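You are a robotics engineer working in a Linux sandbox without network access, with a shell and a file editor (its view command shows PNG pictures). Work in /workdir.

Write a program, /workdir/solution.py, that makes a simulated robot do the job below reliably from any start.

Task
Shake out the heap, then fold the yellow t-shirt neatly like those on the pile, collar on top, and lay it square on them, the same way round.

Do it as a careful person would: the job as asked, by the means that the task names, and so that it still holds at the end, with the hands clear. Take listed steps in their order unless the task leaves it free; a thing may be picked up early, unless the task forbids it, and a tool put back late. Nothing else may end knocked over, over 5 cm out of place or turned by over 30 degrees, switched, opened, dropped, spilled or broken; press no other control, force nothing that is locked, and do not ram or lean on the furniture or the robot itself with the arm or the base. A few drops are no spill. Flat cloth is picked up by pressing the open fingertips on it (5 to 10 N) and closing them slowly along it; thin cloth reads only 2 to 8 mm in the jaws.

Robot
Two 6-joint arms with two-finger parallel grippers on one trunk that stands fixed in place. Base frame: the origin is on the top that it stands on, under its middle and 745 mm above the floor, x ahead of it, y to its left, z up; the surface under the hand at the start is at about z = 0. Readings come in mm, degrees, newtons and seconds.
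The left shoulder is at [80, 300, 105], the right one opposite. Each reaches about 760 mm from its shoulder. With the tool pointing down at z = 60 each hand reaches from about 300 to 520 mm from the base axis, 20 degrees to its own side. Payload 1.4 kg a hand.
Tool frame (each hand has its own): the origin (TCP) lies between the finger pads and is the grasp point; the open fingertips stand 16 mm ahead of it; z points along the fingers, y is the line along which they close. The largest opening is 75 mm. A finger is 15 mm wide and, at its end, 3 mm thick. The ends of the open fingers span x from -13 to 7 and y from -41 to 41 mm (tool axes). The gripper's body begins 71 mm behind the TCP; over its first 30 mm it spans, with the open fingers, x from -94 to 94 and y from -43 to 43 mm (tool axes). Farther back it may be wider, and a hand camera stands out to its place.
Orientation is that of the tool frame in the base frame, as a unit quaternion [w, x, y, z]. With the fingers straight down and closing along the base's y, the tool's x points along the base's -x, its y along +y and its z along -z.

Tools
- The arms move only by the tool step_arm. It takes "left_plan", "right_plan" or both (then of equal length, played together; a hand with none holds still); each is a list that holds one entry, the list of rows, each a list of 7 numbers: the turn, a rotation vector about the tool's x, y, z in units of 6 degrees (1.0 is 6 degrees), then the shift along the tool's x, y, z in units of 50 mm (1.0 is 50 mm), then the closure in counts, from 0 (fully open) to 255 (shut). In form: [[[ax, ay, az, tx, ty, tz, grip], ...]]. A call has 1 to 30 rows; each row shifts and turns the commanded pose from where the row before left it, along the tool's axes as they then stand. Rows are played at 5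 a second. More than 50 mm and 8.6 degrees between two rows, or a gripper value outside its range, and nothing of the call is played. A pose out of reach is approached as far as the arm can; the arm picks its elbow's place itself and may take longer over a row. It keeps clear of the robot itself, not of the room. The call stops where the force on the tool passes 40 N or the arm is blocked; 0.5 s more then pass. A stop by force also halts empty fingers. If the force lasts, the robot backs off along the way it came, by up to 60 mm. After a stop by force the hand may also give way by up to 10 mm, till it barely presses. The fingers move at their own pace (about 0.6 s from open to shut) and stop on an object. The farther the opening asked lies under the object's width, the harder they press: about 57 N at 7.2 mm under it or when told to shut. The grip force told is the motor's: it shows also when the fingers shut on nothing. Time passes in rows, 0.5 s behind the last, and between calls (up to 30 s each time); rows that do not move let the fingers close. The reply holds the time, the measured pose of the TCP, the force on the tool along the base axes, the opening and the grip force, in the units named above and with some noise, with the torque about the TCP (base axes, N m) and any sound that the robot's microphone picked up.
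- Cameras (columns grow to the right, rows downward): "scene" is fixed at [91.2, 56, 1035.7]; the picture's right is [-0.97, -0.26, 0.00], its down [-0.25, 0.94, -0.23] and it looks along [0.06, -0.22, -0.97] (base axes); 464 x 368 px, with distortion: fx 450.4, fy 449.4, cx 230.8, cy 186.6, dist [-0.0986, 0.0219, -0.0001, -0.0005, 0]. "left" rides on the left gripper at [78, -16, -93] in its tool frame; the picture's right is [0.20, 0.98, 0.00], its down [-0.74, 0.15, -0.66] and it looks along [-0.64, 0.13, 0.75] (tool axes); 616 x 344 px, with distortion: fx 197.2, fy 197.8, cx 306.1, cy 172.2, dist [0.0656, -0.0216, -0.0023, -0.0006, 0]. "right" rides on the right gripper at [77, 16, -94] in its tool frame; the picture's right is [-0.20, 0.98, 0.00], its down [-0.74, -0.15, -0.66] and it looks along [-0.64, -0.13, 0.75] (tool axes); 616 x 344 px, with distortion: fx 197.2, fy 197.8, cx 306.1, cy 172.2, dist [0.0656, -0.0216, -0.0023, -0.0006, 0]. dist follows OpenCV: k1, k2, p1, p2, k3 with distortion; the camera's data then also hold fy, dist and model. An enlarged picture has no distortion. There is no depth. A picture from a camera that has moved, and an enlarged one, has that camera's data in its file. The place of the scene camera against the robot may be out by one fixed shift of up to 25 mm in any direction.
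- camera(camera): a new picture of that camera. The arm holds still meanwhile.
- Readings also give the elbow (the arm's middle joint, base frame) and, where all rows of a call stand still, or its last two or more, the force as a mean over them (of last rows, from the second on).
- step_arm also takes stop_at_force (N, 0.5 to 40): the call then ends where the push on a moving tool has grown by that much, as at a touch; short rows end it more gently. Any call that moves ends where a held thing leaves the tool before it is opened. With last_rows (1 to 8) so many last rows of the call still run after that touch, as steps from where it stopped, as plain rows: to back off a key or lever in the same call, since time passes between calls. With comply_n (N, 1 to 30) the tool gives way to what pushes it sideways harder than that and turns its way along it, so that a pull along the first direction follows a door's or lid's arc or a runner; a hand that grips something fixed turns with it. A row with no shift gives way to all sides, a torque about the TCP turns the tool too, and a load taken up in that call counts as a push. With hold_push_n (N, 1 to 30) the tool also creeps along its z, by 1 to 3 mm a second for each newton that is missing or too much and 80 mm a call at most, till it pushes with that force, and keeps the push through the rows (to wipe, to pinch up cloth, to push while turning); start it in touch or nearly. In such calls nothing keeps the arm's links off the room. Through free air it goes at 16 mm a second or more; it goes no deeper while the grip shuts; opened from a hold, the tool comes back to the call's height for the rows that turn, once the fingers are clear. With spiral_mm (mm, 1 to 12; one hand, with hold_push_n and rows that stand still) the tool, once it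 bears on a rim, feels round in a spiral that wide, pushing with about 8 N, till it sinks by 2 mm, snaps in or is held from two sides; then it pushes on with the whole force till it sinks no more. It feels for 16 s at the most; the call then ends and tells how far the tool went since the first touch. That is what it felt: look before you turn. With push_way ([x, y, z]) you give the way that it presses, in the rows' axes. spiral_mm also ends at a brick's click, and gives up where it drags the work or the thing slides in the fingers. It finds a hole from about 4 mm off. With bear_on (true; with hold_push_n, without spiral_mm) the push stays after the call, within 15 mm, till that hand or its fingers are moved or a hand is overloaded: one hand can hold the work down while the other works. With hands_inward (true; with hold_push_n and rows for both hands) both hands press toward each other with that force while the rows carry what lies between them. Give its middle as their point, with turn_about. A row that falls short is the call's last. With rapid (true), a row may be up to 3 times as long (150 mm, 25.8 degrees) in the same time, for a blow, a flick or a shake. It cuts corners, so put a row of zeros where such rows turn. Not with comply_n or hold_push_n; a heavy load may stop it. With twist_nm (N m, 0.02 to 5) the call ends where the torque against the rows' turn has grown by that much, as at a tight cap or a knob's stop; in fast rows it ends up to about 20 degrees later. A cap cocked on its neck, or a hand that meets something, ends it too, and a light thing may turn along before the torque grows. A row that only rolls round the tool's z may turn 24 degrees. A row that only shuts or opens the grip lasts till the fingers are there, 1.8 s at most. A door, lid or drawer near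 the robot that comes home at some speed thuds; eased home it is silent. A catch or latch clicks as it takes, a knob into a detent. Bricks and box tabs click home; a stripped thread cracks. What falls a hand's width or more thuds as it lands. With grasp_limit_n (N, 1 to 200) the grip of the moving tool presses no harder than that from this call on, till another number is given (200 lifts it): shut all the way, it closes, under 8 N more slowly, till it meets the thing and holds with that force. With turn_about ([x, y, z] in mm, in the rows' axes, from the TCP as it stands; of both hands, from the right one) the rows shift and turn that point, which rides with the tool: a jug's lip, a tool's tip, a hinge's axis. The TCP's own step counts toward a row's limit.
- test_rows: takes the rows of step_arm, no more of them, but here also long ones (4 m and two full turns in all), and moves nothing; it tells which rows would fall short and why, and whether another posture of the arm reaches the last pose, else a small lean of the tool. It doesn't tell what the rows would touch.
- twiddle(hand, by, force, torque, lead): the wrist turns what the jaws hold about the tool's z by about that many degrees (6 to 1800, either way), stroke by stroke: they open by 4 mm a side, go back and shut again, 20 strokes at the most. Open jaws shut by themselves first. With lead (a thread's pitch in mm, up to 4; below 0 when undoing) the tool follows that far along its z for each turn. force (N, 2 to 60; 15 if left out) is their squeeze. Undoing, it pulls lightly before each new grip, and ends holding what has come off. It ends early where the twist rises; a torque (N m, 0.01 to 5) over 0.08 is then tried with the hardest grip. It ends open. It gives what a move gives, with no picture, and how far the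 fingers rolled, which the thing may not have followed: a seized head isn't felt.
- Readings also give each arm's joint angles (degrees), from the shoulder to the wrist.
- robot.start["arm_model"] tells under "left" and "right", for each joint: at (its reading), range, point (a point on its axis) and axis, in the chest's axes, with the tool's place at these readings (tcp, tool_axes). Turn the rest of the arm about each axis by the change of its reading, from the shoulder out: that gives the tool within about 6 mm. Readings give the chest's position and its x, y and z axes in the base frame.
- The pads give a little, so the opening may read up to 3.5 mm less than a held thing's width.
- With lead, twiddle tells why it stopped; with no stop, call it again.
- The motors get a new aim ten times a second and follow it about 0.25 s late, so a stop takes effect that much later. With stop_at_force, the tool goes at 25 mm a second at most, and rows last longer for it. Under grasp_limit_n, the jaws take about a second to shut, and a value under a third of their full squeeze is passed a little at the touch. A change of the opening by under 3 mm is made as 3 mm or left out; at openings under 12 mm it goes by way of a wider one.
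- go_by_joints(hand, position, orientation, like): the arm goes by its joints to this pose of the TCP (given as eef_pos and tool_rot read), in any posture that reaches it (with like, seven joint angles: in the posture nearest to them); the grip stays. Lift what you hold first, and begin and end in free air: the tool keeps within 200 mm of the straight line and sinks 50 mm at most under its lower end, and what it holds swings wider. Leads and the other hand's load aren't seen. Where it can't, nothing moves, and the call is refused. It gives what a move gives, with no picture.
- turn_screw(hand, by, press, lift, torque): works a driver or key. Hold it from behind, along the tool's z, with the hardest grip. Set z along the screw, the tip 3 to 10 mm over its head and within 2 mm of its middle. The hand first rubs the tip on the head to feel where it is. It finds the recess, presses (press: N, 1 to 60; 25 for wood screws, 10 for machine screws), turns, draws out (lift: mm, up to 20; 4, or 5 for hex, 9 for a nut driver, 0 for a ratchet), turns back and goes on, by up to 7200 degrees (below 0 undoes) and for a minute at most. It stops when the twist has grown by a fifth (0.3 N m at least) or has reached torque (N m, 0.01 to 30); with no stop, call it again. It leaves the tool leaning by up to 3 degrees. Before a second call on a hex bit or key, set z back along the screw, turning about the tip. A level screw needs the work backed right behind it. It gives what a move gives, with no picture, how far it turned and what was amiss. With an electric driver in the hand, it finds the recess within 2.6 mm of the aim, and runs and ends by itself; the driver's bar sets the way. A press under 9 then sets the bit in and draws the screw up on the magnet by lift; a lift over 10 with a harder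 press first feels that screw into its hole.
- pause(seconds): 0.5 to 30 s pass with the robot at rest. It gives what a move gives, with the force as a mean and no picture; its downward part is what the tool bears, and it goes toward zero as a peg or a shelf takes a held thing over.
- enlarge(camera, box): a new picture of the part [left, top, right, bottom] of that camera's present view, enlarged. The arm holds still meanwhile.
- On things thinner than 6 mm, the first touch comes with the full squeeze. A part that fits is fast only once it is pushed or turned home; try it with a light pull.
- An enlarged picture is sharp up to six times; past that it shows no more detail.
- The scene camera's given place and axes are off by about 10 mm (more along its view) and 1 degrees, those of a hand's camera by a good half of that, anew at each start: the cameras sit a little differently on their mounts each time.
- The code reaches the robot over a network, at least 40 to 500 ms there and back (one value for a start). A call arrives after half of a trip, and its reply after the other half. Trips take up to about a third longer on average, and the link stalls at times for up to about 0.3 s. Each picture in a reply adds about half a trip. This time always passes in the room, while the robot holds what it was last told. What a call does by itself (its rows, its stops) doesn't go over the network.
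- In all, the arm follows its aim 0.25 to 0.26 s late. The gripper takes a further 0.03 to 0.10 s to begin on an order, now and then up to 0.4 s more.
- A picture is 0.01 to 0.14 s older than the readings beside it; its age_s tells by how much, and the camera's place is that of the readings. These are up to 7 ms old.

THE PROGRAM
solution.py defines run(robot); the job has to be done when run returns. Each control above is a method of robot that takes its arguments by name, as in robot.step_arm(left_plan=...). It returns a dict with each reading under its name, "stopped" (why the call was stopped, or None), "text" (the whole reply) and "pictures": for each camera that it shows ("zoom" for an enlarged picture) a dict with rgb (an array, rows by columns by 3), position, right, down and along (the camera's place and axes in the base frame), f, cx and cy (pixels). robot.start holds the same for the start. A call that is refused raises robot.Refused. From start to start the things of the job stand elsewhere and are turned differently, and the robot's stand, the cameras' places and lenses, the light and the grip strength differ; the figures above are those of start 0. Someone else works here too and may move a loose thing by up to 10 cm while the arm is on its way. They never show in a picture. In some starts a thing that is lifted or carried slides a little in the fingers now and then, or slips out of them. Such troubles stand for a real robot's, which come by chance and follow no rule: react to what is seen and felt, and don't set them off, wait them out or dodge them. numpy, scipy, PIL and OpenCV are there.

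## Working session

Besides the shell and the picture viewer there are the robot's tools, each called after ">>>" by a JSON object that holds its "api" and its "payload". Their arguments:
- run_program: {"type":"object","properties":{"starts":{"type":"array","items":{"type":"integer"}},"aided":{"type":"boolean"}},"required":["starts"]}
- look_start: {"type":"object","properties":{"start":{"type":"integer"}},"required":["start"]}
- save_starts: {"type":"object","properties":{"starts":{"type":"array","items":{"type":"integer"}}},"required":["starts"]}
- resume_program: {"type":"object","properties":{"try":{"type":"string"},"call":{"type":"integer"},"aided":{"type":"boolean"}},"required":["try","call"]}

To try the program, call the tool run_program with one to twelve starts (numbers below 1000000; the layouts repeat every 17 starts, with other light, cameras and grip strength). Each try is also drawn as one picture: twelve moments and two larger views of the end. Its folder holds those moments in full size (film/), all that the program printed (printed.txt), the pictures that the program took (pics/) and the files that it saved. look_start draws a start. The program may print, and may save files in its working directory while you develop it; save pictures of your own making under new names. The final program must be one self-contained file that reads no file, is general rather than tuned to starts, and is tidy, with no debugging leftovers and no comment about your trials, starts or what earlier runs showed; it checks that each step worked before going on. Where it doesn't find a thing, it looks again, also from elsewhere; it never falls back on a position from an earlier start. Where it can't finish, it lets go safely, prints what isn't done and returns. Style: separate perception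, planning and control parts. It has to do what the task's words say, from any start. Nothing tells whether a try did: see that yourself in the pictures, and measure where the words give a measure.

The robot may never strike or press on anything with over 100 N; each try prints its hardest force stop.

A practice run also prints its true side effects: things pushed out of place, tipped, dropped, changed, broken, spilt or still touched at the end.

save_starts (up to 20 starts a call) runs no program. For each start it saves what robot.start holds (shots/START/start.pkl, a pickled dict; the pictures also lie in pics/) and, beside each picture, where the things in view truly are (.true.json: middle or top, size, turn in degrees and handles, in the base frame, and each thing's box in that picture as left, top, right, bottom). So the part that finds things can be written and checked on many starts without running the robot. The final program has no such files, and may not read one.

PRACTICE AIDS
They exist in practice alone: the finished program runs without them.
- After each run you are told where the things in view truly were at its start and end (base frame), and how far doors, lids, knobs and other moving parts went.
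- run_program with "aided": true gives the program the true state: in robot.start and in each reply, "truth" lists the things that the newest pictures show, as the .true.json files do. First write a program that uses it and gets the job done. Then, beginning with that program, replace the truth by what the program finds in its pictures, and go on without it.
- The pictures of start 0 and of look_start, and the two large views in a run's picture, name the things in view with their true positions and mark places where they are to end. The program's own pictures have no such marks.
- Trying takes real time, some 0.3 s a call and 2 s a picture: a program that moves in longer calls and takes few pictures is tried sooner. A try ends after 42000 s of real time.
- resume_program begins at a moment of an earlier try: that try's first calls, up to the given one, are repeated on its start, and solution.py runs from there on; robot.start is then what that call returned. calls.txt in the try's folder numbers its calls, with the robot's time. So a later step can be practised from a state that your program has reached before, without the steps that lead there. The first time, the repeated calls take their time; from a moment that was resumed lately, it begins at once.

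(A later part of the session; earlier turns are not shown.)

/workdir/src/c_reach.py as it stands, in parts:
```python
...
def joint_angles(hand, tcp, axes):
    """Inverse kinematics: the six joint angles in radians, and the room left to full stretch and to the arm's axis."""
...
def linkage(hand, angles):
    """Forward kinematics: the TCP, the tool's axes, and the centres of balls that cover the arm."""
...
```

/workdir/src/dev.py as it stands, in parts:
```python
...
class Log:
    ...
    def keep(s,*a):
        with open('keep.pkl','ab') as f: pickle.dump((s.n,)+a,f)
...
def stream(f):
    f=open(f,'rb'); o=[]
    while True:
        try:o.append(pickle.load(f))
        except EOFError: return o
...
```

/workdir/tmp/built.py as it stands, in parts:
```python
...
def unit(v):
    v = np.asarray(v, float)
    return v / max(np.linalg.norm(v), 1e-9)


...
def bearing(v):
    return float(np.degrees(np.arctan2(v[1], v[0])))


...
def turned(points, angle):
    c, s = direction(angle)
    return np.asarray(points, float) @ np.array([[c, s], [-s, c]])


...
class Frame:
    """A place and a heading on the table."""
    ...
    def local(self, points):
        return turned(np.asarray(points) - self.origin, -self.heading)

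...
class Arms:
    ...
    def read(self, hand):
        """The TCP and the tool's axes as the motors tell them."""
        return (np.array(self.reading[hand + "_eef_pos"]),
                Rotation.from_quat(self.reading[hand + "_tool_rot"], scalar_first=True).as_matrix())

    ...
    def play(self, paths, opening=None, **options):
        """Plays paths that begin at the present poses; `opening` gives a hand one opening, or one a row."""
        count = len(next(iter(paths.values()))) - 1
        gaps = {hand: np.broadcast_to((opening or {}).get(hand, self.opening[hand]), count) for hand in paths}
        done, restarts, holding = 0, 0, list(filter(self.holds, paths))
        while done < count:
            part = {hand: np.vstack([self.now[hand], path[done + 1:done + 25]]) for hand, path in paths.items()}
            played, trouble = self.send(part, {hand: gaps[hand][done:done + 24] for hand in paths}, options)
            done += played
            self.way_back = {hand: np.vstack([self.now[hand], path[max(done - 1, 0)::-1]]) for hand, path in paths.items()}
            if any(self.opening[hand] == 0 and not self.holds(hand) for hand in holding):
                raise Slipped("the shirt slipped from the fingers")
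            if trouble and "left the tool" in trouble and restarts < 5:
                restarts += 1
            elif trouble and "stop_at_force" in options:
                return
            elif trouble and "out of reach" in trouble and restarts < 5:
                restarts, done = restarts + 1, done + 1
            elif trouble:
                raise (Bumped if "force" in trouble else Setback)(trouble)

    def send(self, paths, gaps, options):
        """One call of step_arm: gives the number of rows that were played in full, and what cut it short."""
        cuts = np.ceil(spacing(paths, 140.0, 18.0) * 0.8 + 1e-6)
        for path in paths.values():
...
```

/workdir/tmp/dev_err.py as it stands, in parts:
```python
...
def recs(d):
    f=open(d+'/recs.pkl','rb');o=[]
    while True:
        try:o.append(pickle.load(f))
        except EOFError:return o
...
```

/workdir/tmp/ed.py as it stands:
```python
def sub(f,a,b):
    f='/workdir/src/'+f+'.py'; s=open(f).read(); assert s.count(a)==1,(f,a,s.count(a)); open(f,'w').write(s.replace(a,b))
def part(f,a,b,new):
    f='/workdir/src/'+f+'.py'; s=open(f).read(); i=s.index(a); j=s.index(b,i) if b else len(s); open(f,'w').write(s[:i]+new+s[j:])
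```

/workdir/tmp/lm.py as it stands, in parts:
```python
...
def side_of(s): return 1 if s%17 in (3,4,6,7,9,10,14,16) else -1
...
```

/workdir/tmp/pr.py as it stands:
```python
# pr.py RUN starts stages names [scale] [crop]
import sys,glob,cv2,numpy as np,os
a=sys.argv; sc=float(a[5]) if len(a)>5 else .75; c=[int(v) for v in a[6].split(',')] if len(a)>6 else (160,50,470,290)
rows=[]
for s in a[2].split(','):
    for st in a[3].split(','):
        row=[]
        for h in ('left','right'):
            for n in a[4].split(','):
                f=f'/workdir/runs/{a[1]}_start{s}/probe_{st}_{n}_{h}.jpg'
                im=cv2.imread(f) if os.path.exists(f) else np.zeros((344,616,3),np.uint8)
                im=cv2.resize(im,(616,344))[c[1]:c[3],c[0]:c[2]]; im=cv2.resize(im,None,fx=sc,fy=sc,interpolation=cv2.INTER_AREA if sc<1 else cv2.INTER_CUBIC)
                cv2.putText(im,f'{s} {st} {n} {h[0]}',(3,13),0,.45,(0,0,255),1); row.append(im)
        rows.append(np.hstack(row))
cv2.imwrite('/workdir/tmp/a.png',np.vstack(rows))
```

View /workdir/tmp/a.png

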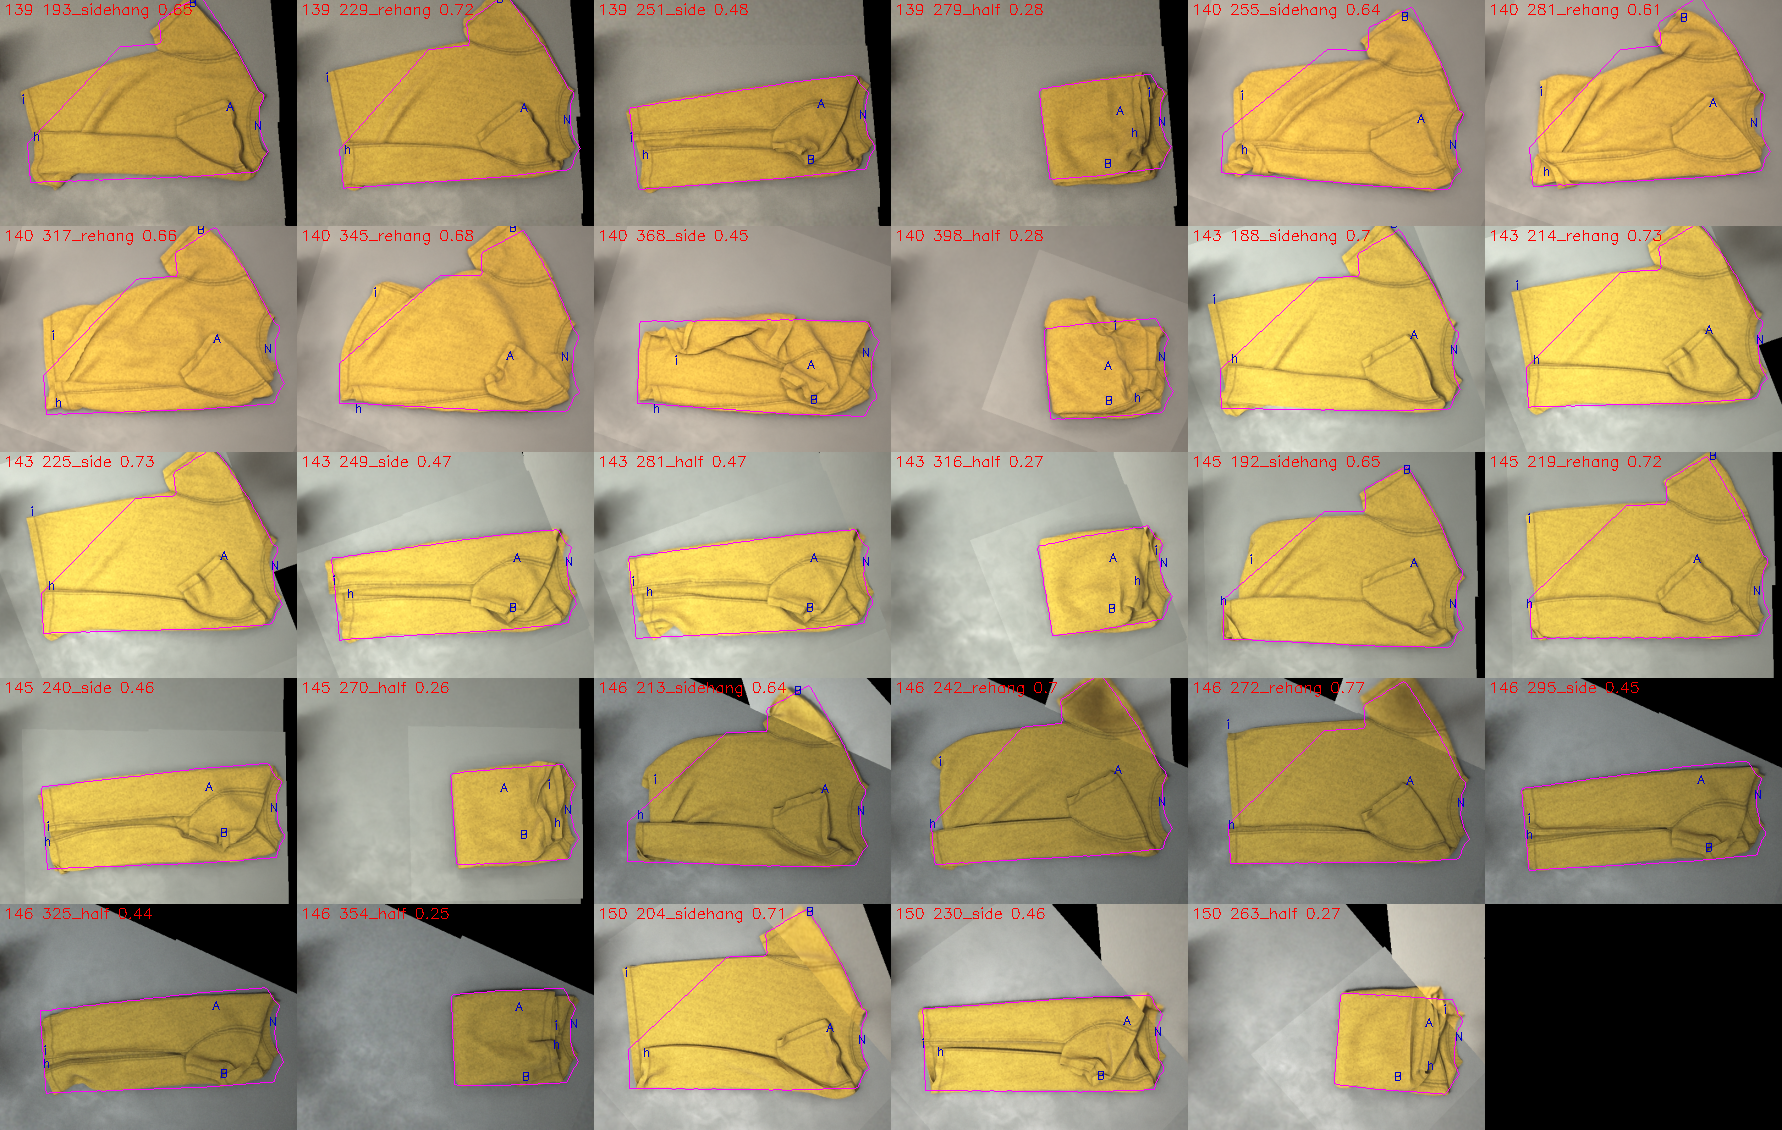

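```bash
cd /workdir/tmp; grep -n -B4 -A2 "^136 " f_start0/log.txt | cut -c1-200; grep -n -B3 -A2 "^122 " f_start16/log.txt | cut -c1-200; cat > n5.py <<'EOF'
from lm import *
from c_reach import *
import sys
d,N=sys.argv[1],int(sys.argv[2]); s=int(d.split('start')[-1]); g=side_of(s); h='right' if g>0 else 'left'
R=stream(d+'/recs.pkl'); S=[k for k in stream(d+'/keep.pkl') if k[1]=='state']; off=S[-1][2][h]
p=[x for x in R if x[0]<N and h+'_eef_pos' in x[3]][-1][3]; kw=[x for x in R if x[0]==N][0][2]
t=np.array(p[h+'_eef_pos']); a=Rotation.from_quat(p[h+'_tool_rot'],scalar_first=True)
for row in kw[h+'_plan'][0]:
    for k in range(2):
        t=t+a.apply(np.array(row[3:6])*25); a=a*Rotation.from_rotvec(np.array(row[:3])*3,degrees=True)
        ang=joint_angles(h,t,a.as_matrix())[0]+off; b=linkage(h,ang)[2]; print(k,t.round(),np.degrees(ang).round(),b.round()[1].astype(int).tolist())
EOF
python n5.py f_start0 136
```

```text
153-134 camera real=13 t=None camera=right TEXT  TRUE own=[[299, -62, 2], [273, 26, 2], [243, 54, 1], [279, -126, 1]] neck=[137, -19, 2] open=0.21 top=73.0
154-135 step_arm real=13 t=170.4 right_plan=11 rapid=True | r [447.7, -295.5, 117.6] F=[0, 0, 0] gap=75.0 TEXT 
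155-# survey [4, 7] [  3.   -0.1   0.1  -0.1  -0.5  -0.4  -2.4   0.3  -0.5  -0.1   0.6   0.1   0.   -0.   -0.    0.   -0.    0.    0.   -0.    0.    0.    0.    0.    0.4   1.3  -1.4  -2.1  -4.1 -47. 
156-# located hem
157:136 step_arm real=14 t=174.0 right_plan=15 left_plan=15 rapid=True | l [138.1, -143.7, 76.9] F=[0, 0, 0] gap=38.5 | r [431.0, -231.4, 75.3] F=[0, 0, 0] gap=37.9 TEXT 
158-137 camera real=14 t=None camera=scene TEXT  TRUE own=[[299, -62, 2], [273, 26, 2], [243, 54, 1], [279, -126, 1]] neck=[137, -19, 2] open=0.21 top=73.0
159-# take {'left': array([ 164.9, -122.9,   16.6,  -15.7,   13.7,    4.4]), 'right': array([ 438.1, -227.5,   16. ,   -6.7,   36.7,    3.7])} {'right': array([450.9,  -1.4,  28.4,  11.3,  38.8, -10.6
138-119 step_arm real=10 t=150.6 left_plan=3 rapid=True | l [132.9, 92.6, 188.5] F=[0, 0, 0] gap=75.0 TEXT 
139-120 camera real=10 t=None camera=left TEXT  TRUE own=[[277, 62, 2], [316, -21, 2], [350, -44, 1], [288, 128, 1]] neck=[443, 44, 2] open=0.2 top=73.0
140-121 step_arm real=10 t=152.8 left_plan=8 rapid=True | l [450.1, 295.8, 119.7] F=[0, 0, 0] gap=75.0 TEXT 
141:122 step_arm real=10 t=156.0 right_plan=13 rapid=True | r [226.6, 153.7, 184.5] F=[0, 0, 0] gap=75.0 TEXT 
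142-123 camera real=10 t=None camera=right TEXT  TRUE own=[[277, 62, 2], [316, -21, 2], [350, -44, 1], [288, 128, 1]] neck=[443, 44, 2] open=0.2 top=73.0
143-124 step_arm real=10 t=157.4 right_plan=4 rapid=True | r [189.6, -18.9, 83.0] F=[0, 0, 0] gap=75.0 TEXT 
0 [450. 291. 127.] [  3. -15. 144. -19.  -3.   1.] [92, 301, 372]
1 [450. 291. 134.] [  3. -16. 145. -21.  -3.   0.] [87, 301, 371]
0 [425. 257. 134.] [ -2. -21. 146. -13.  -3.  -3.] [62, 300, 370]
1 [399. 225. 138.] [ -7. -27. 146.  -5.  -3.  -7.] [38, 303, 367]
0 [377. 194. 138.] [-12. -29. 145.  -0.  -5. -11.] [26, 307, 365]
1 [352. 164. 141.] [-16. -32. 145.   5.  -7. -16.] [15, 313, 363]
0 [339. 145. 141.] [-15. -32. 145.   4. -16. -20.] [16, 312, 363]
1 [324. 128. 144.] [-15. -32. 146.   3. -25. -24.] [17, 311, 362]
0 [312. 111. 144.] [-14. -29. 147.   1. -33. -28.] [28, 308, 364]
1 [298.  95. 147.] [-14. -27. 148.  -3. -41. -32.] [38, 305, 364]
0 [288.  80. 147.] [-15. -22. 147.  -6. -48. -36.] [58, 300, 368]
1 [276.  67. 149.] [-16. -18. 146.  -9. -55. -41.] [77, 295, 369]
0 [265.  51. 149.] [-18. -13. 144. -10. -60. -45.] [100, 287, 371]
1 [253.  37. 150.] [-21.  -8. 143. -13. -65. -50.] [120, 278, 371]
0 [241.  21. 150.] [-24.  -4. 137.  -3. -67. -48.] [136, 266, 375]
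1 [228.   6. 151.] [-28.   1. 131.   6. -69. -46.] [153, 251, 378]
0 [217.  -9. 151.] [-32.   6. 121.  24. -67. -40.] [169, 233, 382]
1 [204. -23. 150.] [-36.  12. 111.  39. -66. -35.] [186, 210, 383]
0 [190. -43. 150.] [-41.  16. 103.  49. -59. -36.] [187, 189, 386]
1 [174. -61. 147.] [-47.  21.  93.  58. -53. -37.] [190, 163, 384]
0 [161. -80. 147.] [-52.  22.  86.  62. -42. -42.] [177, 149, 389]
1 [148. -98. 144.] [-58.  26.  77.  67. -32. -46.] [167, 128, 388]
0 [ 136. -114.  144.] [-63.  28.  71.  70. -25. -50.] [155, 114, 388]
1 [ 124. -131.  142.] [-68.  32.  63.  73. -17. -54.] [143, 97, 383]
0 [ 124. -131.  132.] [-69.  33.  63.  73. -12. -55.] [138, 92, 381]
1 [ 125. -131.  122.] [-71.  33.  63.  74.  -7. -56.] [133, 86, 379]
0 [ 125. -131.  112.] [-73.  35.  62.  74.  -2. -57.] [128, 80, 375]
1 [ 125. -130.  102.] [-74.  36.  62.  75.   2. -59.] [123, 72, 371]
0 [ 125. -130.   93.] [-76.  38.  61.  76.   7. -60.] [118, 64, 366]
1 [ 126. -130.   85.] [-78.  40.  59.  77.  12. -62.] [113, 55, 360]
```

```bash
cd /workdir/tmp; cat > e35.py <<'EOF'
from ed import *
sub('e_arms','''            elif trouble:
                raise (Bumped if "force" in trouble else Setback)(trouble)
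''','''            elif trouble:
                if "blocked" in trouble:
                    self.send({hand: path[:3] for hand, path in self.way_back.items()},
                              {hand: np.full(2, self.opening[hand]) for hand in paths}, {})
                raise (Bumped if "force" in trouble or "blocked" in trouble else Setback)(trouble)
''')
EOF
python e35.py; cat k3.py | head -30; cat > n6.py <<'EOF'
# n6.py RUNS : true hem corners (u,v,z in the strip's frame) through H2, and in the pile's frame through T1
import sys,re; from lm import *
for run in sys.argv[1].split(','):
  for d in sorted(glob.glob(f'/workdir/runs/{run}' + ('' if 'start' in run else '_start*')),key=lambda r:(side_of(int(r.split('start')[-1])),int(r.split('start')[-1]))):
    L=open(d+'/log.txt').read().split('\n'); ks=[k for k,l in enumerate(L) if l.startswith('# located')]
    last=[k for k in ks if 'located half' in L[k]][-1]; prev=[k for k in ks if k<last][-1]
    def fr(l): m=re.search(r'\[(.*?)\] (\S+)',l); return Frame(np.array(m.group(1).split(),float),float(m.group(2)))
    F=fr(L[prev]); out=[]; seen=None; tag='start'
    for l in L[prev-1:]:
        if l.startswith('# pile'): F=fr(l); F=Frame(F.origin,F.heading,FOLDED_MIDDLE); tag='PILE'
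        elif l.startswith('# margins'): break
        elif l.startswith('#'): tag=l.split()[1]
        m=re.search(r'own=(\[\[.*?\]\])',l)
        if m and m.group(1)!=seen:
            seen=m.group(1); c=np.array(eval(seen)); q=np.c_[F.local(c[:2,:2]),c[:2,2]].round().astype(int); q=q[np.argsort(q[:,1])]
            t=f'{tag[:4]} '+' '.join(f'{a[0]},{a[1]},{a[2]}' for a in q)
            if not out or abs(q-lastq).max()>3: out.append(t); lastq=q
    print(d.split('/')[-1][4:],' | '.join(out))
EOF
python n6.py 029
```

```text
# k3.py RUNS STAGE: true hem corners / cuffs in the shirt frame before the pinch, after it, at the end of the carry, after opening, and at the next look
import sys,re; from lm import *
for side in (-1,1):
 for run in sys.argv[1].split(','):
  for d in sorted(glob.glob(f'/workdir/runs/{run}_start*'),key=lambda r:int(r.split('start')[-1])):
    s=int(d.split('start')[-1])
    if side_of(s)!=side: continue
    L=open(d+'/log.txt').read().split('\n'); loc=[k for k,l in enumerate(L) if l.startswith('# located')]
    want=[j for j,k in enumerate(loc) if L[k].split()[2]==sys.argv[2]]
    if not want: continue
    j=want[int(sys.argv[3])] if len(want)>int(sys.argv[3])>=-len(want) else None
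    if j is None: continue
    m=re.match(r'# located \w+ \[\s*(\S+)\s+(\S+)\s*\] (\S+)',L[loc[j-1]]); F=Frame(np.array([float(m[1]),float(m[2])]),float(m[3])); part=L[loc[j-1]:loc[j]]
    def tr(after):
        k=[i for i,l in enumerate(part) if l.startswith(after)]
        for l in part[k[-1] if k else 10**6:]:
            if 'TRUE own' in l: return F.local(np.array(eval(re.search(r'own=(\[\[.*?\]\])',l)[1]))[:,:2])
    k=[i for i,l in enumerate(part) if l.startswith('# opened')]
    if not k: continue
    T=[F.local(np.array(eval(re.search(r'own=(\[\[.*?\]\])',l)[1]))[:,:2]) if 'TRUE own' in l else None for l in part]
    A=[t for t in T if t is not None]; held=[t for t in T[:k[-1]] if t is not None][-1]
    st=[A[0],tr('# pinched'),held,tr('# opened'),A[-1]]; ax=int((sys.argv+[1])[4])
    print(run,str(s).rjust(3),' | '.join(n+' '+' '.join('%4.0f'%t[c,ax] for t in st) for c,n in enumerate('hiAB')))
start136 star 2,-8,14 24,6,12 | pinc 6,-22,19 26,13,22 | corr 407,-28,64 364,9,23 | open 419,-14,5 364,9,23 | pinc 232,-243,25 180,-214,5 | corr 360,-37,68 406,44,59
start137 star 40,8,6 19,33,16 | pinc 41,9,5 38,34,15 | corr 379,-27,9 372,44,37 | open 377,-27,10 399,48,22 | pinc 177,-255,20 221,-190,11 | corr 366,-43,51 366,32,58
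start138 star 2,-5,11 29,30,6 | pinc 8,-9,13 32,24,5 | corr 369,-19,52 361,29,29 | open 408,-16,8 368,29,23 | open 408,-16,6 372,29,22 | pinc 198,-291,21 155,-252,3 | corr 383,-72,54 395,60,54
start141 star 25,1,9 36,5,15 | pinc 26,-16,6 44,7,10 | corr 383,-13,38 376,13,23 | open 400,-12,28 378,13,26 | pinc 172,-272,26 146,-249,22 | corr 339,-16,66 393,44,54
start149 star 6,-5,17 22,-2,6 | pinc 11,-16,20 26,6,21 | corr 384,-36,69 364,11,5 | open 418,-27,4 363,11,6 | pinc 220,-258,7 161,-227,4 | corr 368,-6,68 391,28,54
start139 star 20,-12,12 1,20,13 | pinc 8,-7,11 6,25,17 | corr 364,-10,21 399,51,33 | open 370,-14,19 408,55,16 | pinc 308,-351,16 235,-320,18 | corr 411,-79,58 377,62,68
start140 star 35,-83,11 72,6,14 | pinc 45,-59,7 62,15,14 | corr 355,-49,24 327,78,11 | open 365,-49,34 328,77,11 | open 369,-53,33 328,77,10 | pinc 157,-319,31 291,-283,11 | corr 330,-116,11 344,62,51
start142 star 12,-12,10 20,42,19 | pinc 1,-6,11 34,45,18 | corr 397,-16,18 369,61,40 | open 397,-23,19 401,84,18 | open 398,-23,17 407,80,6
start143 loca 32,8,11 9,28,11 | pinc 30,10,14 12,32,14 | corr 378,-3,13 408,39,38 | open 379,-3,12 421,46,16 | open 379,-3,13 422,47,10 | pinc 275,-349,10 221,-309,12 | corr 414,-76,55 395,20,65
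start145 star 4,-26,18 11,2,15 | pinc -4,-19,18 9,13,18 | corr 372,-19,31 387,50,13 | open 392,-21,8 387,49,12 | pinc 207,-337,5 277,-328,12 | corr 410,-59,56 408,58,58
start146 star 5,-21,14 9,3,18 | pinc 0,-12,14 7,14,19 | corr 392,-15,16 399,20,11 | open 394,-17,11 398,18,11 | pinc 258,-332,11 217,-328,11 | corr 420,-58,54 389,48,60
start150 loca 30,-5,8 3,11,15 | pinc 23,-1,14 10,15,18 | corr 380,-41,11 405,60,39 | open 380,-41,12 413,61,32 | pinc 271,-371,28 165,-335,11 | corr 397,-92,53 391,81,57
```

```bash
cd /workdir/tmp; python pr.py 029 136,137,141,149,145 5 held,opened 1.0 130,30,490,260
```

```text
(no output)
```

View /workdir/tmp/a.png

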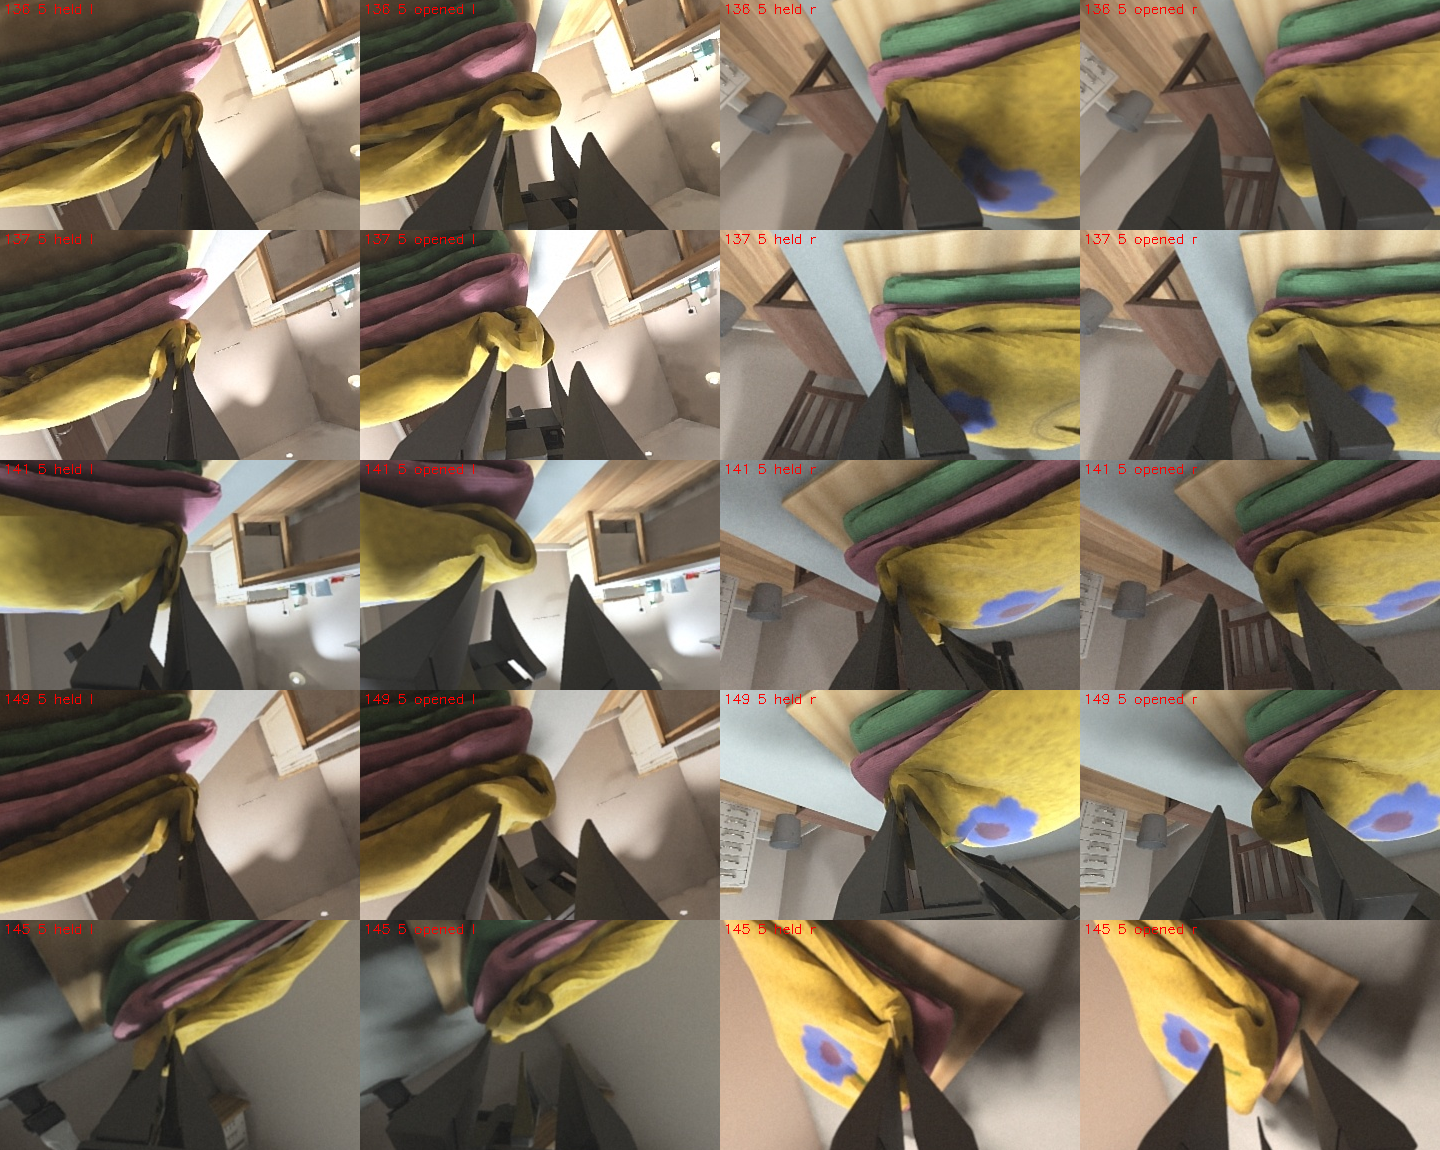

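```bash
cd /workdir/tmp; cat g3.py; for s in 136 137 138 141 149 139 143 145 146 150; do echo -n "$s: "; awk '/^# pile/{p=1} p' ../runs/029_start$s/log.txt | grep -o "top=[0-9]*\|^# margins\|^# opened" | uniq | tr '\n' ' '; echo; done; python g3.py 029 136,137,138,141,149,145 above
```

```text
import cv2,numpy as np,sys,glob
ims=[]
for s in sys.argv[2].split(','):
    f=f'/workdir/runs/{sys.argv[1]}_start{s}/probe_6_{(sys.argv+["above"])[3]}.jpg'; im=cv2.imread(f)
    if im is None: continue
    h=cv2.cvtColor(im,cv2.COLOR_BGR2HSV); m=(h[...,0]>17)&(h[...,0]<38)&(h[...,1]>130); y,x=np.nonzero(m); cy,cx=int(np.median(y)),int(np.median(x))
    im=np.pad(im,((150,150),(150,150),(0,0)))[cy+150-95:cy+150+95,cx+150-105:cx+150+105]; im=cv2.resize(im,None,fx=2,fy=2,interpolation=cv2.INTER_CUBIC); cv2.putText(im,s,(3,16),0,.6,(0,0,255),2); ims.append(im)
while len(ims)%4: ims.append(ims[0]*0)
cv2.imwrite('a.png',np.vstack([np.hstack(ims[i:i+4]) for i in range(0,len(ims),4)]))
136: top=73 # opened top=28 # opened top=29 top=27 top=56 # opened top=32 top=41 # opened top=37 top=35 # opened top=35 top=64 # opened top=47 top=45 top=102 # opened top=94 top=93 # margins top=93 top=97 
137: top=73 # opened top=27 # opened top=27 top=28 top=46 # opened top=43 top=34 top=35 top=58 # opened top=58 top=59 top=58 # opened top=58 top=59 top=57 top=106 # opened top=97 top=93 # margins top=93 top=92 
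138: top=73 # opened top=30 # opened top=34 # opened top=33 # opened top=30 # opened top=24 top=37 # opened top=28 top=30 top=54 # opened top=34 top=33 top=57 # opened top=43 top=41 top=101 # opened top=93 top=92 # margins top=92 
141: top=73 # opened top=31 # opened top=23 top=43 top=42 # opened top=29 top=27 top=40 # opened top=40 # opened top=42 top=41 # opened top=43 top=42 top=41 top=102 # opened top=91 # margins top=91 top=85 
149: top=73 # opened top=24 # opened top=33 top=45 top=44 # opened top=33 top=40 # opened top=46 top=45 # opened top=45 top=69 # opened top=52 top=42 top=116 # opened top=97 top=96 # margins top=96 top=93 
139: top=73 # opened top=25 # opened top=29 top=24 top=28 # opened top=28 top=36 # opened top=26 top=36 # opened top=37 top=49 # opened top=53 top=52 top=49 top=94 # opened top=85 # margins top=85 top=84 
143: top=73 # opened top=35 # opened top=32 top=31 top=29 # opened top=32 top=33 top=26 top=35 # opened top=27 top=26 top=29 # opened top=31 # opened top=37 top=35 top=31 top=59 # opened top=74 top=46 top=45 top=94 # opened top=88 # margins top=88 
145: top=73 # opened top=37 # opened top=26 top=23 top=32 # opened top=32 top=34 top=53 # opened top=30 top=29 top=37 # opened top=32 top=31 top=54 # opened top=56 top=48 top=93 # opened top=89 # margins top=89 top=87 
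146: top=73 # opened top=30 # opened top=28 top=25 top=30 # opened top=32 top=38 top=36 top=31 # opened top=25 top=24 top=26 top=41 # opened top=27 top=25 top=38 # opened top=36 # opened top=36 top=49 # opened top=45 top=46 top=41 top=100 # opened top=90 top=91 # margins top=91 top=85 
150: top=73 # opened top=28 # opened top=19 top=22 top=32 # opened top=30 top=45 # opened top=39 top=40 top=51 # opened top=47 top=45 top=43 top=92 # opened top=90 # margins top=90 top=87 
```

View /workdir/tmp/a.png

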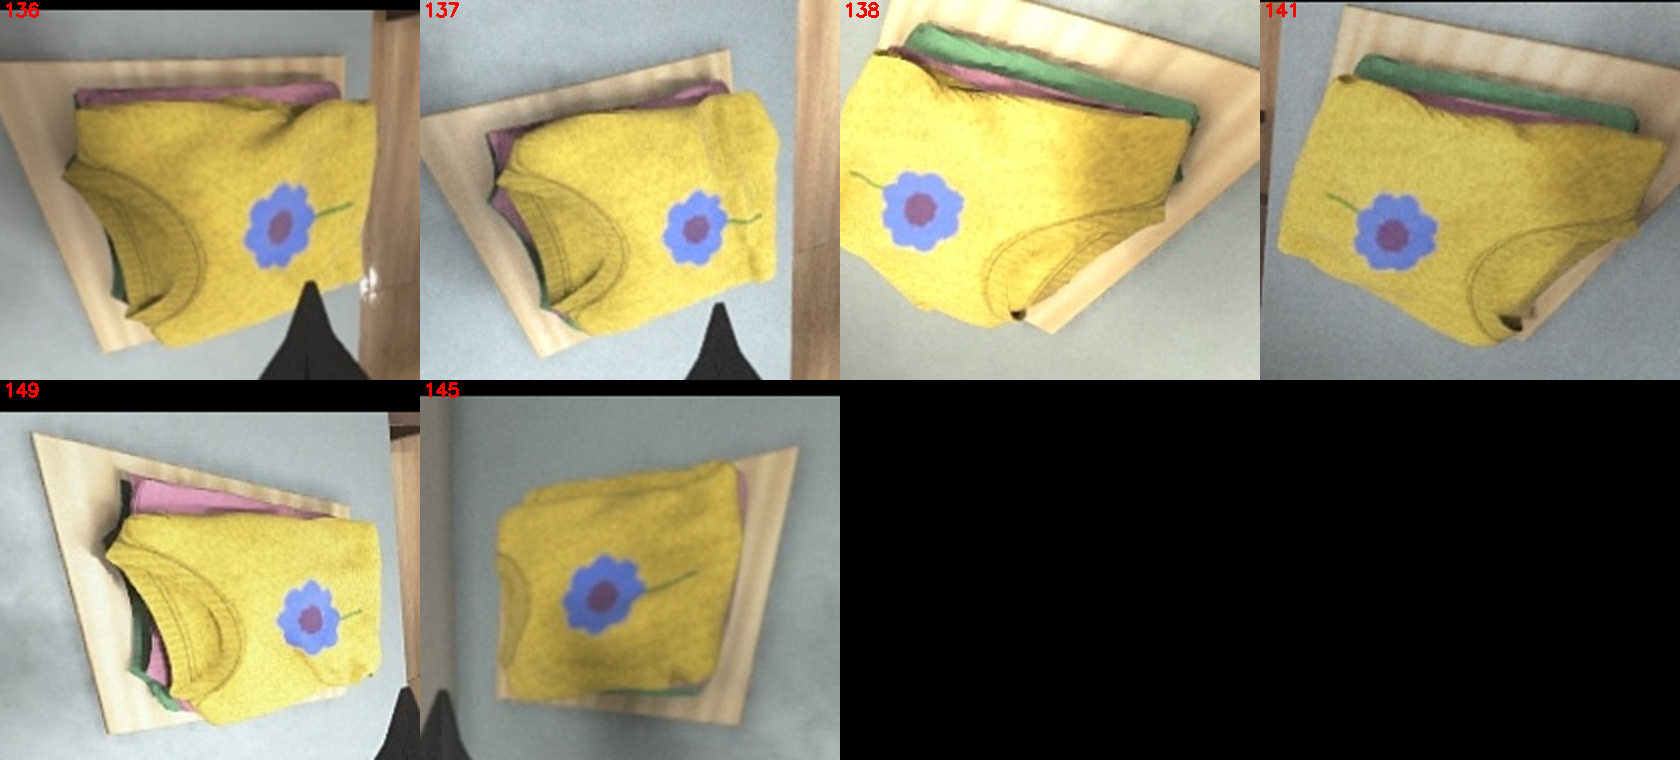

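```bash
cd /workdir/tmp; cat > n7.py <<'EOF'
# true length measures of the packet on the table and on the pile
import sys; from lm import *
for run in sys.argv[1].split(','):
  for d in sorted(glob.glob(f'/workdir/runs/{run}_start*'),key=lambda r:(side_of(int(r.split('start')[-1])),int(r.split('start')[-1]))):
    M=stream(d+'/maps.pkl'); o=''
    for name in ('half','top'):
        m=[m for m in M if m[0][8:-4]==name]
        if not m: continue
        f,_,lines,truth=m[-1] if name=='half' else m[0]; y=[t for t in truth if 'yellow' in t['name']][0]; N=np.array(y['neck'][:2]); C=np.array(y['corners']); C=C[np.argsort(-np.linalg.norm(C[:,:2]-N,axis=1))]
        a=unit(turned(C[0,:2]-C[1,:2],90)); a*=np.sign(a@(N-C[0,:2])); F=Frame(N,bearing(a),[423,0]); q=F.local(C[:,:2]); h=F.local(np.array(y['own_corners'])[:2,:2]); out=F.local(lines[0])
        o+=f" | {name} foldcorners u {q[0,0]:.0f} w {abs(q[0,1]-q[1,1]):.0f} mid {q[:2,1].mean():.0f} z {C[0,2]:.0f},{C[1,2]:.0f} shoulders w {abs(q[2,1]-q[3,1]):.0f} hem {h[:,0].round()} outline {out[:,0].min():.0f}..{out[:,0].max():.0f}"
    print(d.split('start')[-1],o)
print({k:v for k,v in y.items()}); print([t for t in truth if 'pink' in t['name']])
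EOF
python n7.py 029
```

```text
136  | half foldcorners u 217 w 162 mid 15 z 19,20 shoulders w 158 hem [424. 370.] outline 211..435 | top foldcorners u 210 w 147 mid -15 z 73,72 shoulders w 176 hem [402. 363.] outline 199..445
137  | half foldcorners u 224 w 173 mid -17 z 20,21 shoulders w 142 hem [378. 396.] outline 209..428 | top foldcorners u 219 w 162 mid 21 z 80,69 shoulders w 169 hem [370. 371.] outline 201..435
138  | half foldcorners u 215 w 178 mid 7 z 17,11 shoulders w 172 hem [413. 386.] outline 213..444 | top foldcorners u 210 w 163 mid 4 z 65,73 shoulders w 174 hem [380. 374.] outline 188..435
141  | half foldcorners u 210 w 180 mid 2 z 15,9 shoulders w 168 hem [388. 369.] outline 197..428 | top foldcorners u 205 w 171 mid -0 z 78,65 shoulders w 174 hem [374. 326.] outline 194..452
149  | half foldcorners u 222 w 166 mid 7 z 15,15 shoulders w 156 hem [415. 361.] outline 212..437 | top foldcorners u 214 w 149 mid -7 z 80,77 shoulders w 146 hem [388. 365.] outline 187..438
139  | half foldcorners u 217 w 175 mid -3 z 17,20 shoulders w 164 hem [372. 412.] outline 208..442 | top foldcorners u 212 w 153 mid 15 z 69,76 shoulders w 203 hem [381. 400.] outline 196..434
140  | half foldcorners u 226 w 198 mid -2 z 29,30 shoulders w 149 hem [374. 346.] outline 211..434 | top foldcorners u 219 w 189 mid 20 z 73,54 shoulders w 197 hem [351. 321.] outline 212..450
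142  | half foldcorners u 218 w 162 mid 8 z 13,14 shoulders w 194 hem [402. 414.] outline 207..432
143  | half foldcorners u 215 w 171 mid -11 z 16,18 shoulders w 148 hem [372. 416.] outline 202..428 | top foldcorners u 213 w 163 mid 17 z 66,77 shoulders w 189 hem [380. 395.] outline 191..432
145  | half foldcorners u 217 w 165 mid -3 z 19,13 shoulders w 161 hem [403. 399.] outline 216..444 | top foldcorners u 219 w 153 mid 8 z 66,69 shoulders w 200 hem [409. 399.] outline 202..429
146  | half foldcorners u 213 w 160 mid -10 z 22,18 shoulders w 146 hem [390. 395.] outline 202..435 | top foldcorners u 203 w 140 mid 13 z 76,74 shoulders w 181 hem [368. 393.] outline 184..417
150  | half foldcorners u 212 w 170 mid -22 z 17,19 shoulders w 151 hem [376. 400.] outline 204..434 | top foldcorners u 202 w 154 mid 22 z 57,79 shoulders w 191 hem [371. 390.] outline 195..434
{'name': 'yellow t-shirt', 'centre': [423.0, 171.0, 61.0], 'corners': [[312.0, 102.0, 79.0], [523.0, 64.0, 46.0], [536.0, 255.0, 45.0], [327.0, 255.0, 57.0]], 'top_z': 90.0, 'own_corners': [[496.0, 253.0, 57.0], [498.0, 80.0, 53.0], [464.0, 216.0, 60.0], [526.0, 171.0, 51.0]], 'lies_open': 0.31, 'neck': [537.0, 135.0, 44.0]}
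[{'name': 'folded pink t-shirt', 'centre': [420.0, 171.0, 39.0], 'size': [189.0, 229.0, 21.0], 'yaw': -91.0, 'tilt': 0, 'foot_top_z': [29.0, 50.0]}]
```

```bash
cd /workdir/tmp; for s in 136 137 138 141 149 139 143 145 146 150; do echo "== $s"; tac ../runs/029_start$s/log.txt | awk '/^# margins/{p=1} p{print} /^# pile/{if(p)exit}' | tac | grep "^# \(pinched\|corrected\|margins\|opened\|pile\)" | sed 's/array//g; s/np.float64//g' | cut -c1-150; done; python maps.py 029 p5 6 0.45 100 640 -420 330
```

```text
== 136
# pile [ 391.2 -231.9] -178.0 0.99 36958.0 [286.8   1.4] [('t-s', 410.0, -3.0, 47.0), ('pin', 392.0, -231.0, 91.0), ('gre', 382.0, -236.0, 89.0), ('oa
# pinched left Scoop 48 lag -5.7 gap 6.8 [  4.3 -13.7   5.8]
# pinched right Scoop 48 lag -2.7 gap 8.4 [2.5 1.6 0.6]
# corrected 1.0 {'left': ([0., 0.]), 'right': ([0., 0.])}
# opened 48 [6.8, 7.8]
# margins [16.  -7.5 10.   5.5] [292.8   6.8] [('t-s', 407.0, -233.0, 93.0), ('pin', 392.0, -231.0, 91.0), ('gre', 382.0, -236.0, 89.0), ('oar', 387.0
== 137
# pile [ 396.5 -264. ] -175.5 0.98 37446.0 [288.9   0.8] [('t-s', 413.0, -22.0, 59.0), ('pin', 399.0, -263.0, 94.0), ('gre', 386.0, -271.0, 92.0), ('o
# pinched left Scoop 48 lag -4.4 gap 4.9 [  0.8 -11.6   4.8]
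# pinched right Scoop 48 lag -4.1 gap 8.6 [4.3 0.9 1.4]
# corrected 1.0 {'left': ([0., 0.]), 'right': ([0., 0.])}
# opened 48 [4.7, 7.8]
# margins [18.2  4.8 -2.4  5.5] [289.2  15.2] [('t-s', 424.0, -263.0, 93.0), ('pin', 399.0, -263.0, 94.0), ('gre', 386.0, -271.0, 92.0), ('oar', 394.0
== 138
# pile [ 361.1 -240. ] 171.0 0.99 36883.0 [287.4   1.3] [('t-s', 448.0, 6.0, 41.0), ('pin', 359.0, -235.0, 82.0), ('gre', 349.0, -232.0, 79.0), ('oar'
# pinched left Scoop 48 lag -2.7 gap 6.2 [ 2.1 -7.6  5.9]
# pinched right Scoop 48 lag -8.1 gap 6.9 [7.6 3.3 3.1]
# corrected 1.0 {'left': ([0., 0.]), 'right': ([0., 0.])}
# opened 48 [6.2, 6.4]
# margins [15.7  1.4 12.9  1.4] [303.   -0.4] [('t-s', 372.0, -232.0, 92.0), ('pin', 359.0, -235.0, 82.0), ('gre', 349.0, -232.0, 79.0), ('oar', 353.0
== 141
# pile [ 355.  -238.9] 176.3 0.74 28095.0 [285.5   1.1] [('t-s', 454.0, 3.0, 42.0), ('pin', 365.0, -238.0, 87.0), ('gre', 354.0, -239.0, 85.0), ('oar'
# pinched left Scoop 48 lag -3.0 gap 8.6 [  2.5 -10.1   4.3]
# pinched right Scoop 48 lag -7.0 gap 7.8 [6.7 2.  0. ]
# corrected 1.0 {'left': ([0., 0.]), 'right': ([0., 0.])}
# opened 48 [7.8, 7.0]
# margins [10.4  4.6 32.1 -0.9] False [('t-s', 369.0, -240.0, 91.0), ('pin', 365.0, -238.0, 87.0), ('gre', 354.0, -239.0, 85.0), ('oar', 359.0, -244.0
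== 149
# pile [ 383.1 -223.2] 171.1 0.99 37952.0 [288.3   1.2] [('t-s', 460.0, -15.0, 52.0), ('pin', 376.0, -232.0, 79.0), ('gre', 366.0, -231.0, 76.0), ('oa
# pinched left Scoop 48 lag -6.6 gap 6.5 [ 6.1 -8.4  6.3]
# pinched right Scoop 48 lag -7.4 gap 7.7 [6.6 4.2 2.5]
# corrected 1.0 {'left': ([0., 0.]), 'right': ([0., 0.])}
# opened 48 [6.1, 6.8]
# margins [22.9 -5.4  8.6  3. ] [292.9  13.2] [('t-s', 401.0, -240.0, 96.0), ('pin', 376.0, -232.0, 79.0), ('gre', 366.0, -231.0, 76.0), ('oar', 370.0
== 139
# pile [413.3 156.4] -1.2 0.97 35994.0 [291.1   1.4] [('t-s', 316.0, -99.0, 52.0), ('pin', 411.0, 158.0, -91.0), ('gre', 420.0, 161.0, -94.0), ('oar',
# pinched right Scoop 48 lag 6.4 gap 7.0 [3.3 5.9 2.1]
# pinched left Scoop 48 lag -1.7 gap 6.8 [5.2 1.4 6. ]
# corrected 1.0 {'right': ([0., 0.]), 'left': ([0., 0.])}
# opened 48 [6.0, 4.2]
# margins [10.8 20.1  4.8 16.7] [312.2  -2.5] [('t-s', 405.0, 159.0, 85.0), ('pin', 411.0, 158.0, -91.0), ('gre', 420.0, 161.0, -94.0), ('oar', 415.0,
== 143
# pile [412.1 142.8] 3.3 0.99 36929.0 [289.7   2.1] [('t-s', 331.0, -104.0, 46.0), ('pin', 423.0, 134.0, -88.0), ('gre', 433.0, 140.0, -90.0), ('oar',
# pinched right Scoop 48 lag -2.8 gap 6.8 [-1.6 -2.6  2. ]
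# pinched left Scoop 48 lag -5.5 gap 6.5 [ 7.9 -4.3  7.2]
# corrected 1.0 {'right': ([0., 0.]), 'left': ([0., 0.])}
# opened 48 [6.1, 6.3]
# margins [ 6.4  7.8 15.6 10.9] [311.3  -3.4] [('t-s', 416.0, 132.0, 88.0), ('pin', 423.0, 134.0, -88.0), ('gre', 433.0, 140.0, -90.0), ('oar', 428.0,
== 145
# pile [422.9 138.7] -2.3 0.98 36397.0 [291.5   1.3] [('t-s', 312.0, -102.0, 56.0), ('pin', 426.0, 141.0, -92.0), ('gre', 435.0, 143.0, -94.0), ('oar'
# pinched right Scoop 48 lag -3.3 gap 7.6 [-2.9 -2.3 -0.2]
# pinched left Scoop 48 lag -2.1 gap 6.7 [ 5.6 -0.   5.8]
# corrected 1.0 {'right': ([0., 0.]), 'left': ([0., 0.])}
# opened 48 [6.3, 4.6]
# margins [ 8.  19.1  0.5 12.1] [310.2   3.9] [('t-s', 420.0, 142.0, 89.0), ('pin', 426.0, 141.0, -92.0), ('gre', 435.0, 143.0, -94.0), ('oar', 430.0,
== 146
# pile [416. 131.] -1.6 0.99 36196.0 [289.8   1.2] [('t-s', 323.0, -109.0, 46.0), ('pin', 429.0, 126.0, -93.0), ('gre', 438.0, 127.0, -95.0), ('oar', 
# pinched right Scoop 48 lag -2.4 gap 6.5 [ 0.9 -3.   0.6]
# pinched left Scoop 48 lag -2.9 gap 5.0 [ 6.9 -3.7  6.8]
# corrected 1.0 {'right': ([0., 0.]), 'left': ([0., 0.])}
# opened 48 [4.7, 4.7]
# margins [ 6.4 15.4  9.6 11.5] [314.4 -11.2] [('t-s', 424.0, 129.0, 91.0), ('pin', 429.0, 126.0, -93.0), ('gre', 438.0, 127.0, -95.0), ('oar', 433.0,
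== 150
# pile [426.  173.8] -1.1 0.99 37187.0 [289.    1.6] [('t-s', 305.0, -95.0, 45.0), ('pin', 420.0, 171.0, -91.0), ('gre', 430.0, 173.0, -94.0), ('oar',
# pinched right Scoop 48 lag 5.8 gap 6.8 [-1.4  6.8  0.6]
# pinched left Scoop 48 lag -2.0 gap 4.8 [5.6 1.1 4.8]
# corrected 1.0 {'right': ([0., 0.]), 'left': ([0., 0.])}
# opened 48 [4.9, 2.8]
# margins [ 6.3 25.6 15.6 10.2] [320.5  -7.9] [('t-s', 423.0, 171.0, 90.0), ('pin', 420.0, 171.0, -91.0), ('gre', 430.0, 173.0, -94.0), ('oar', 424.0,
```

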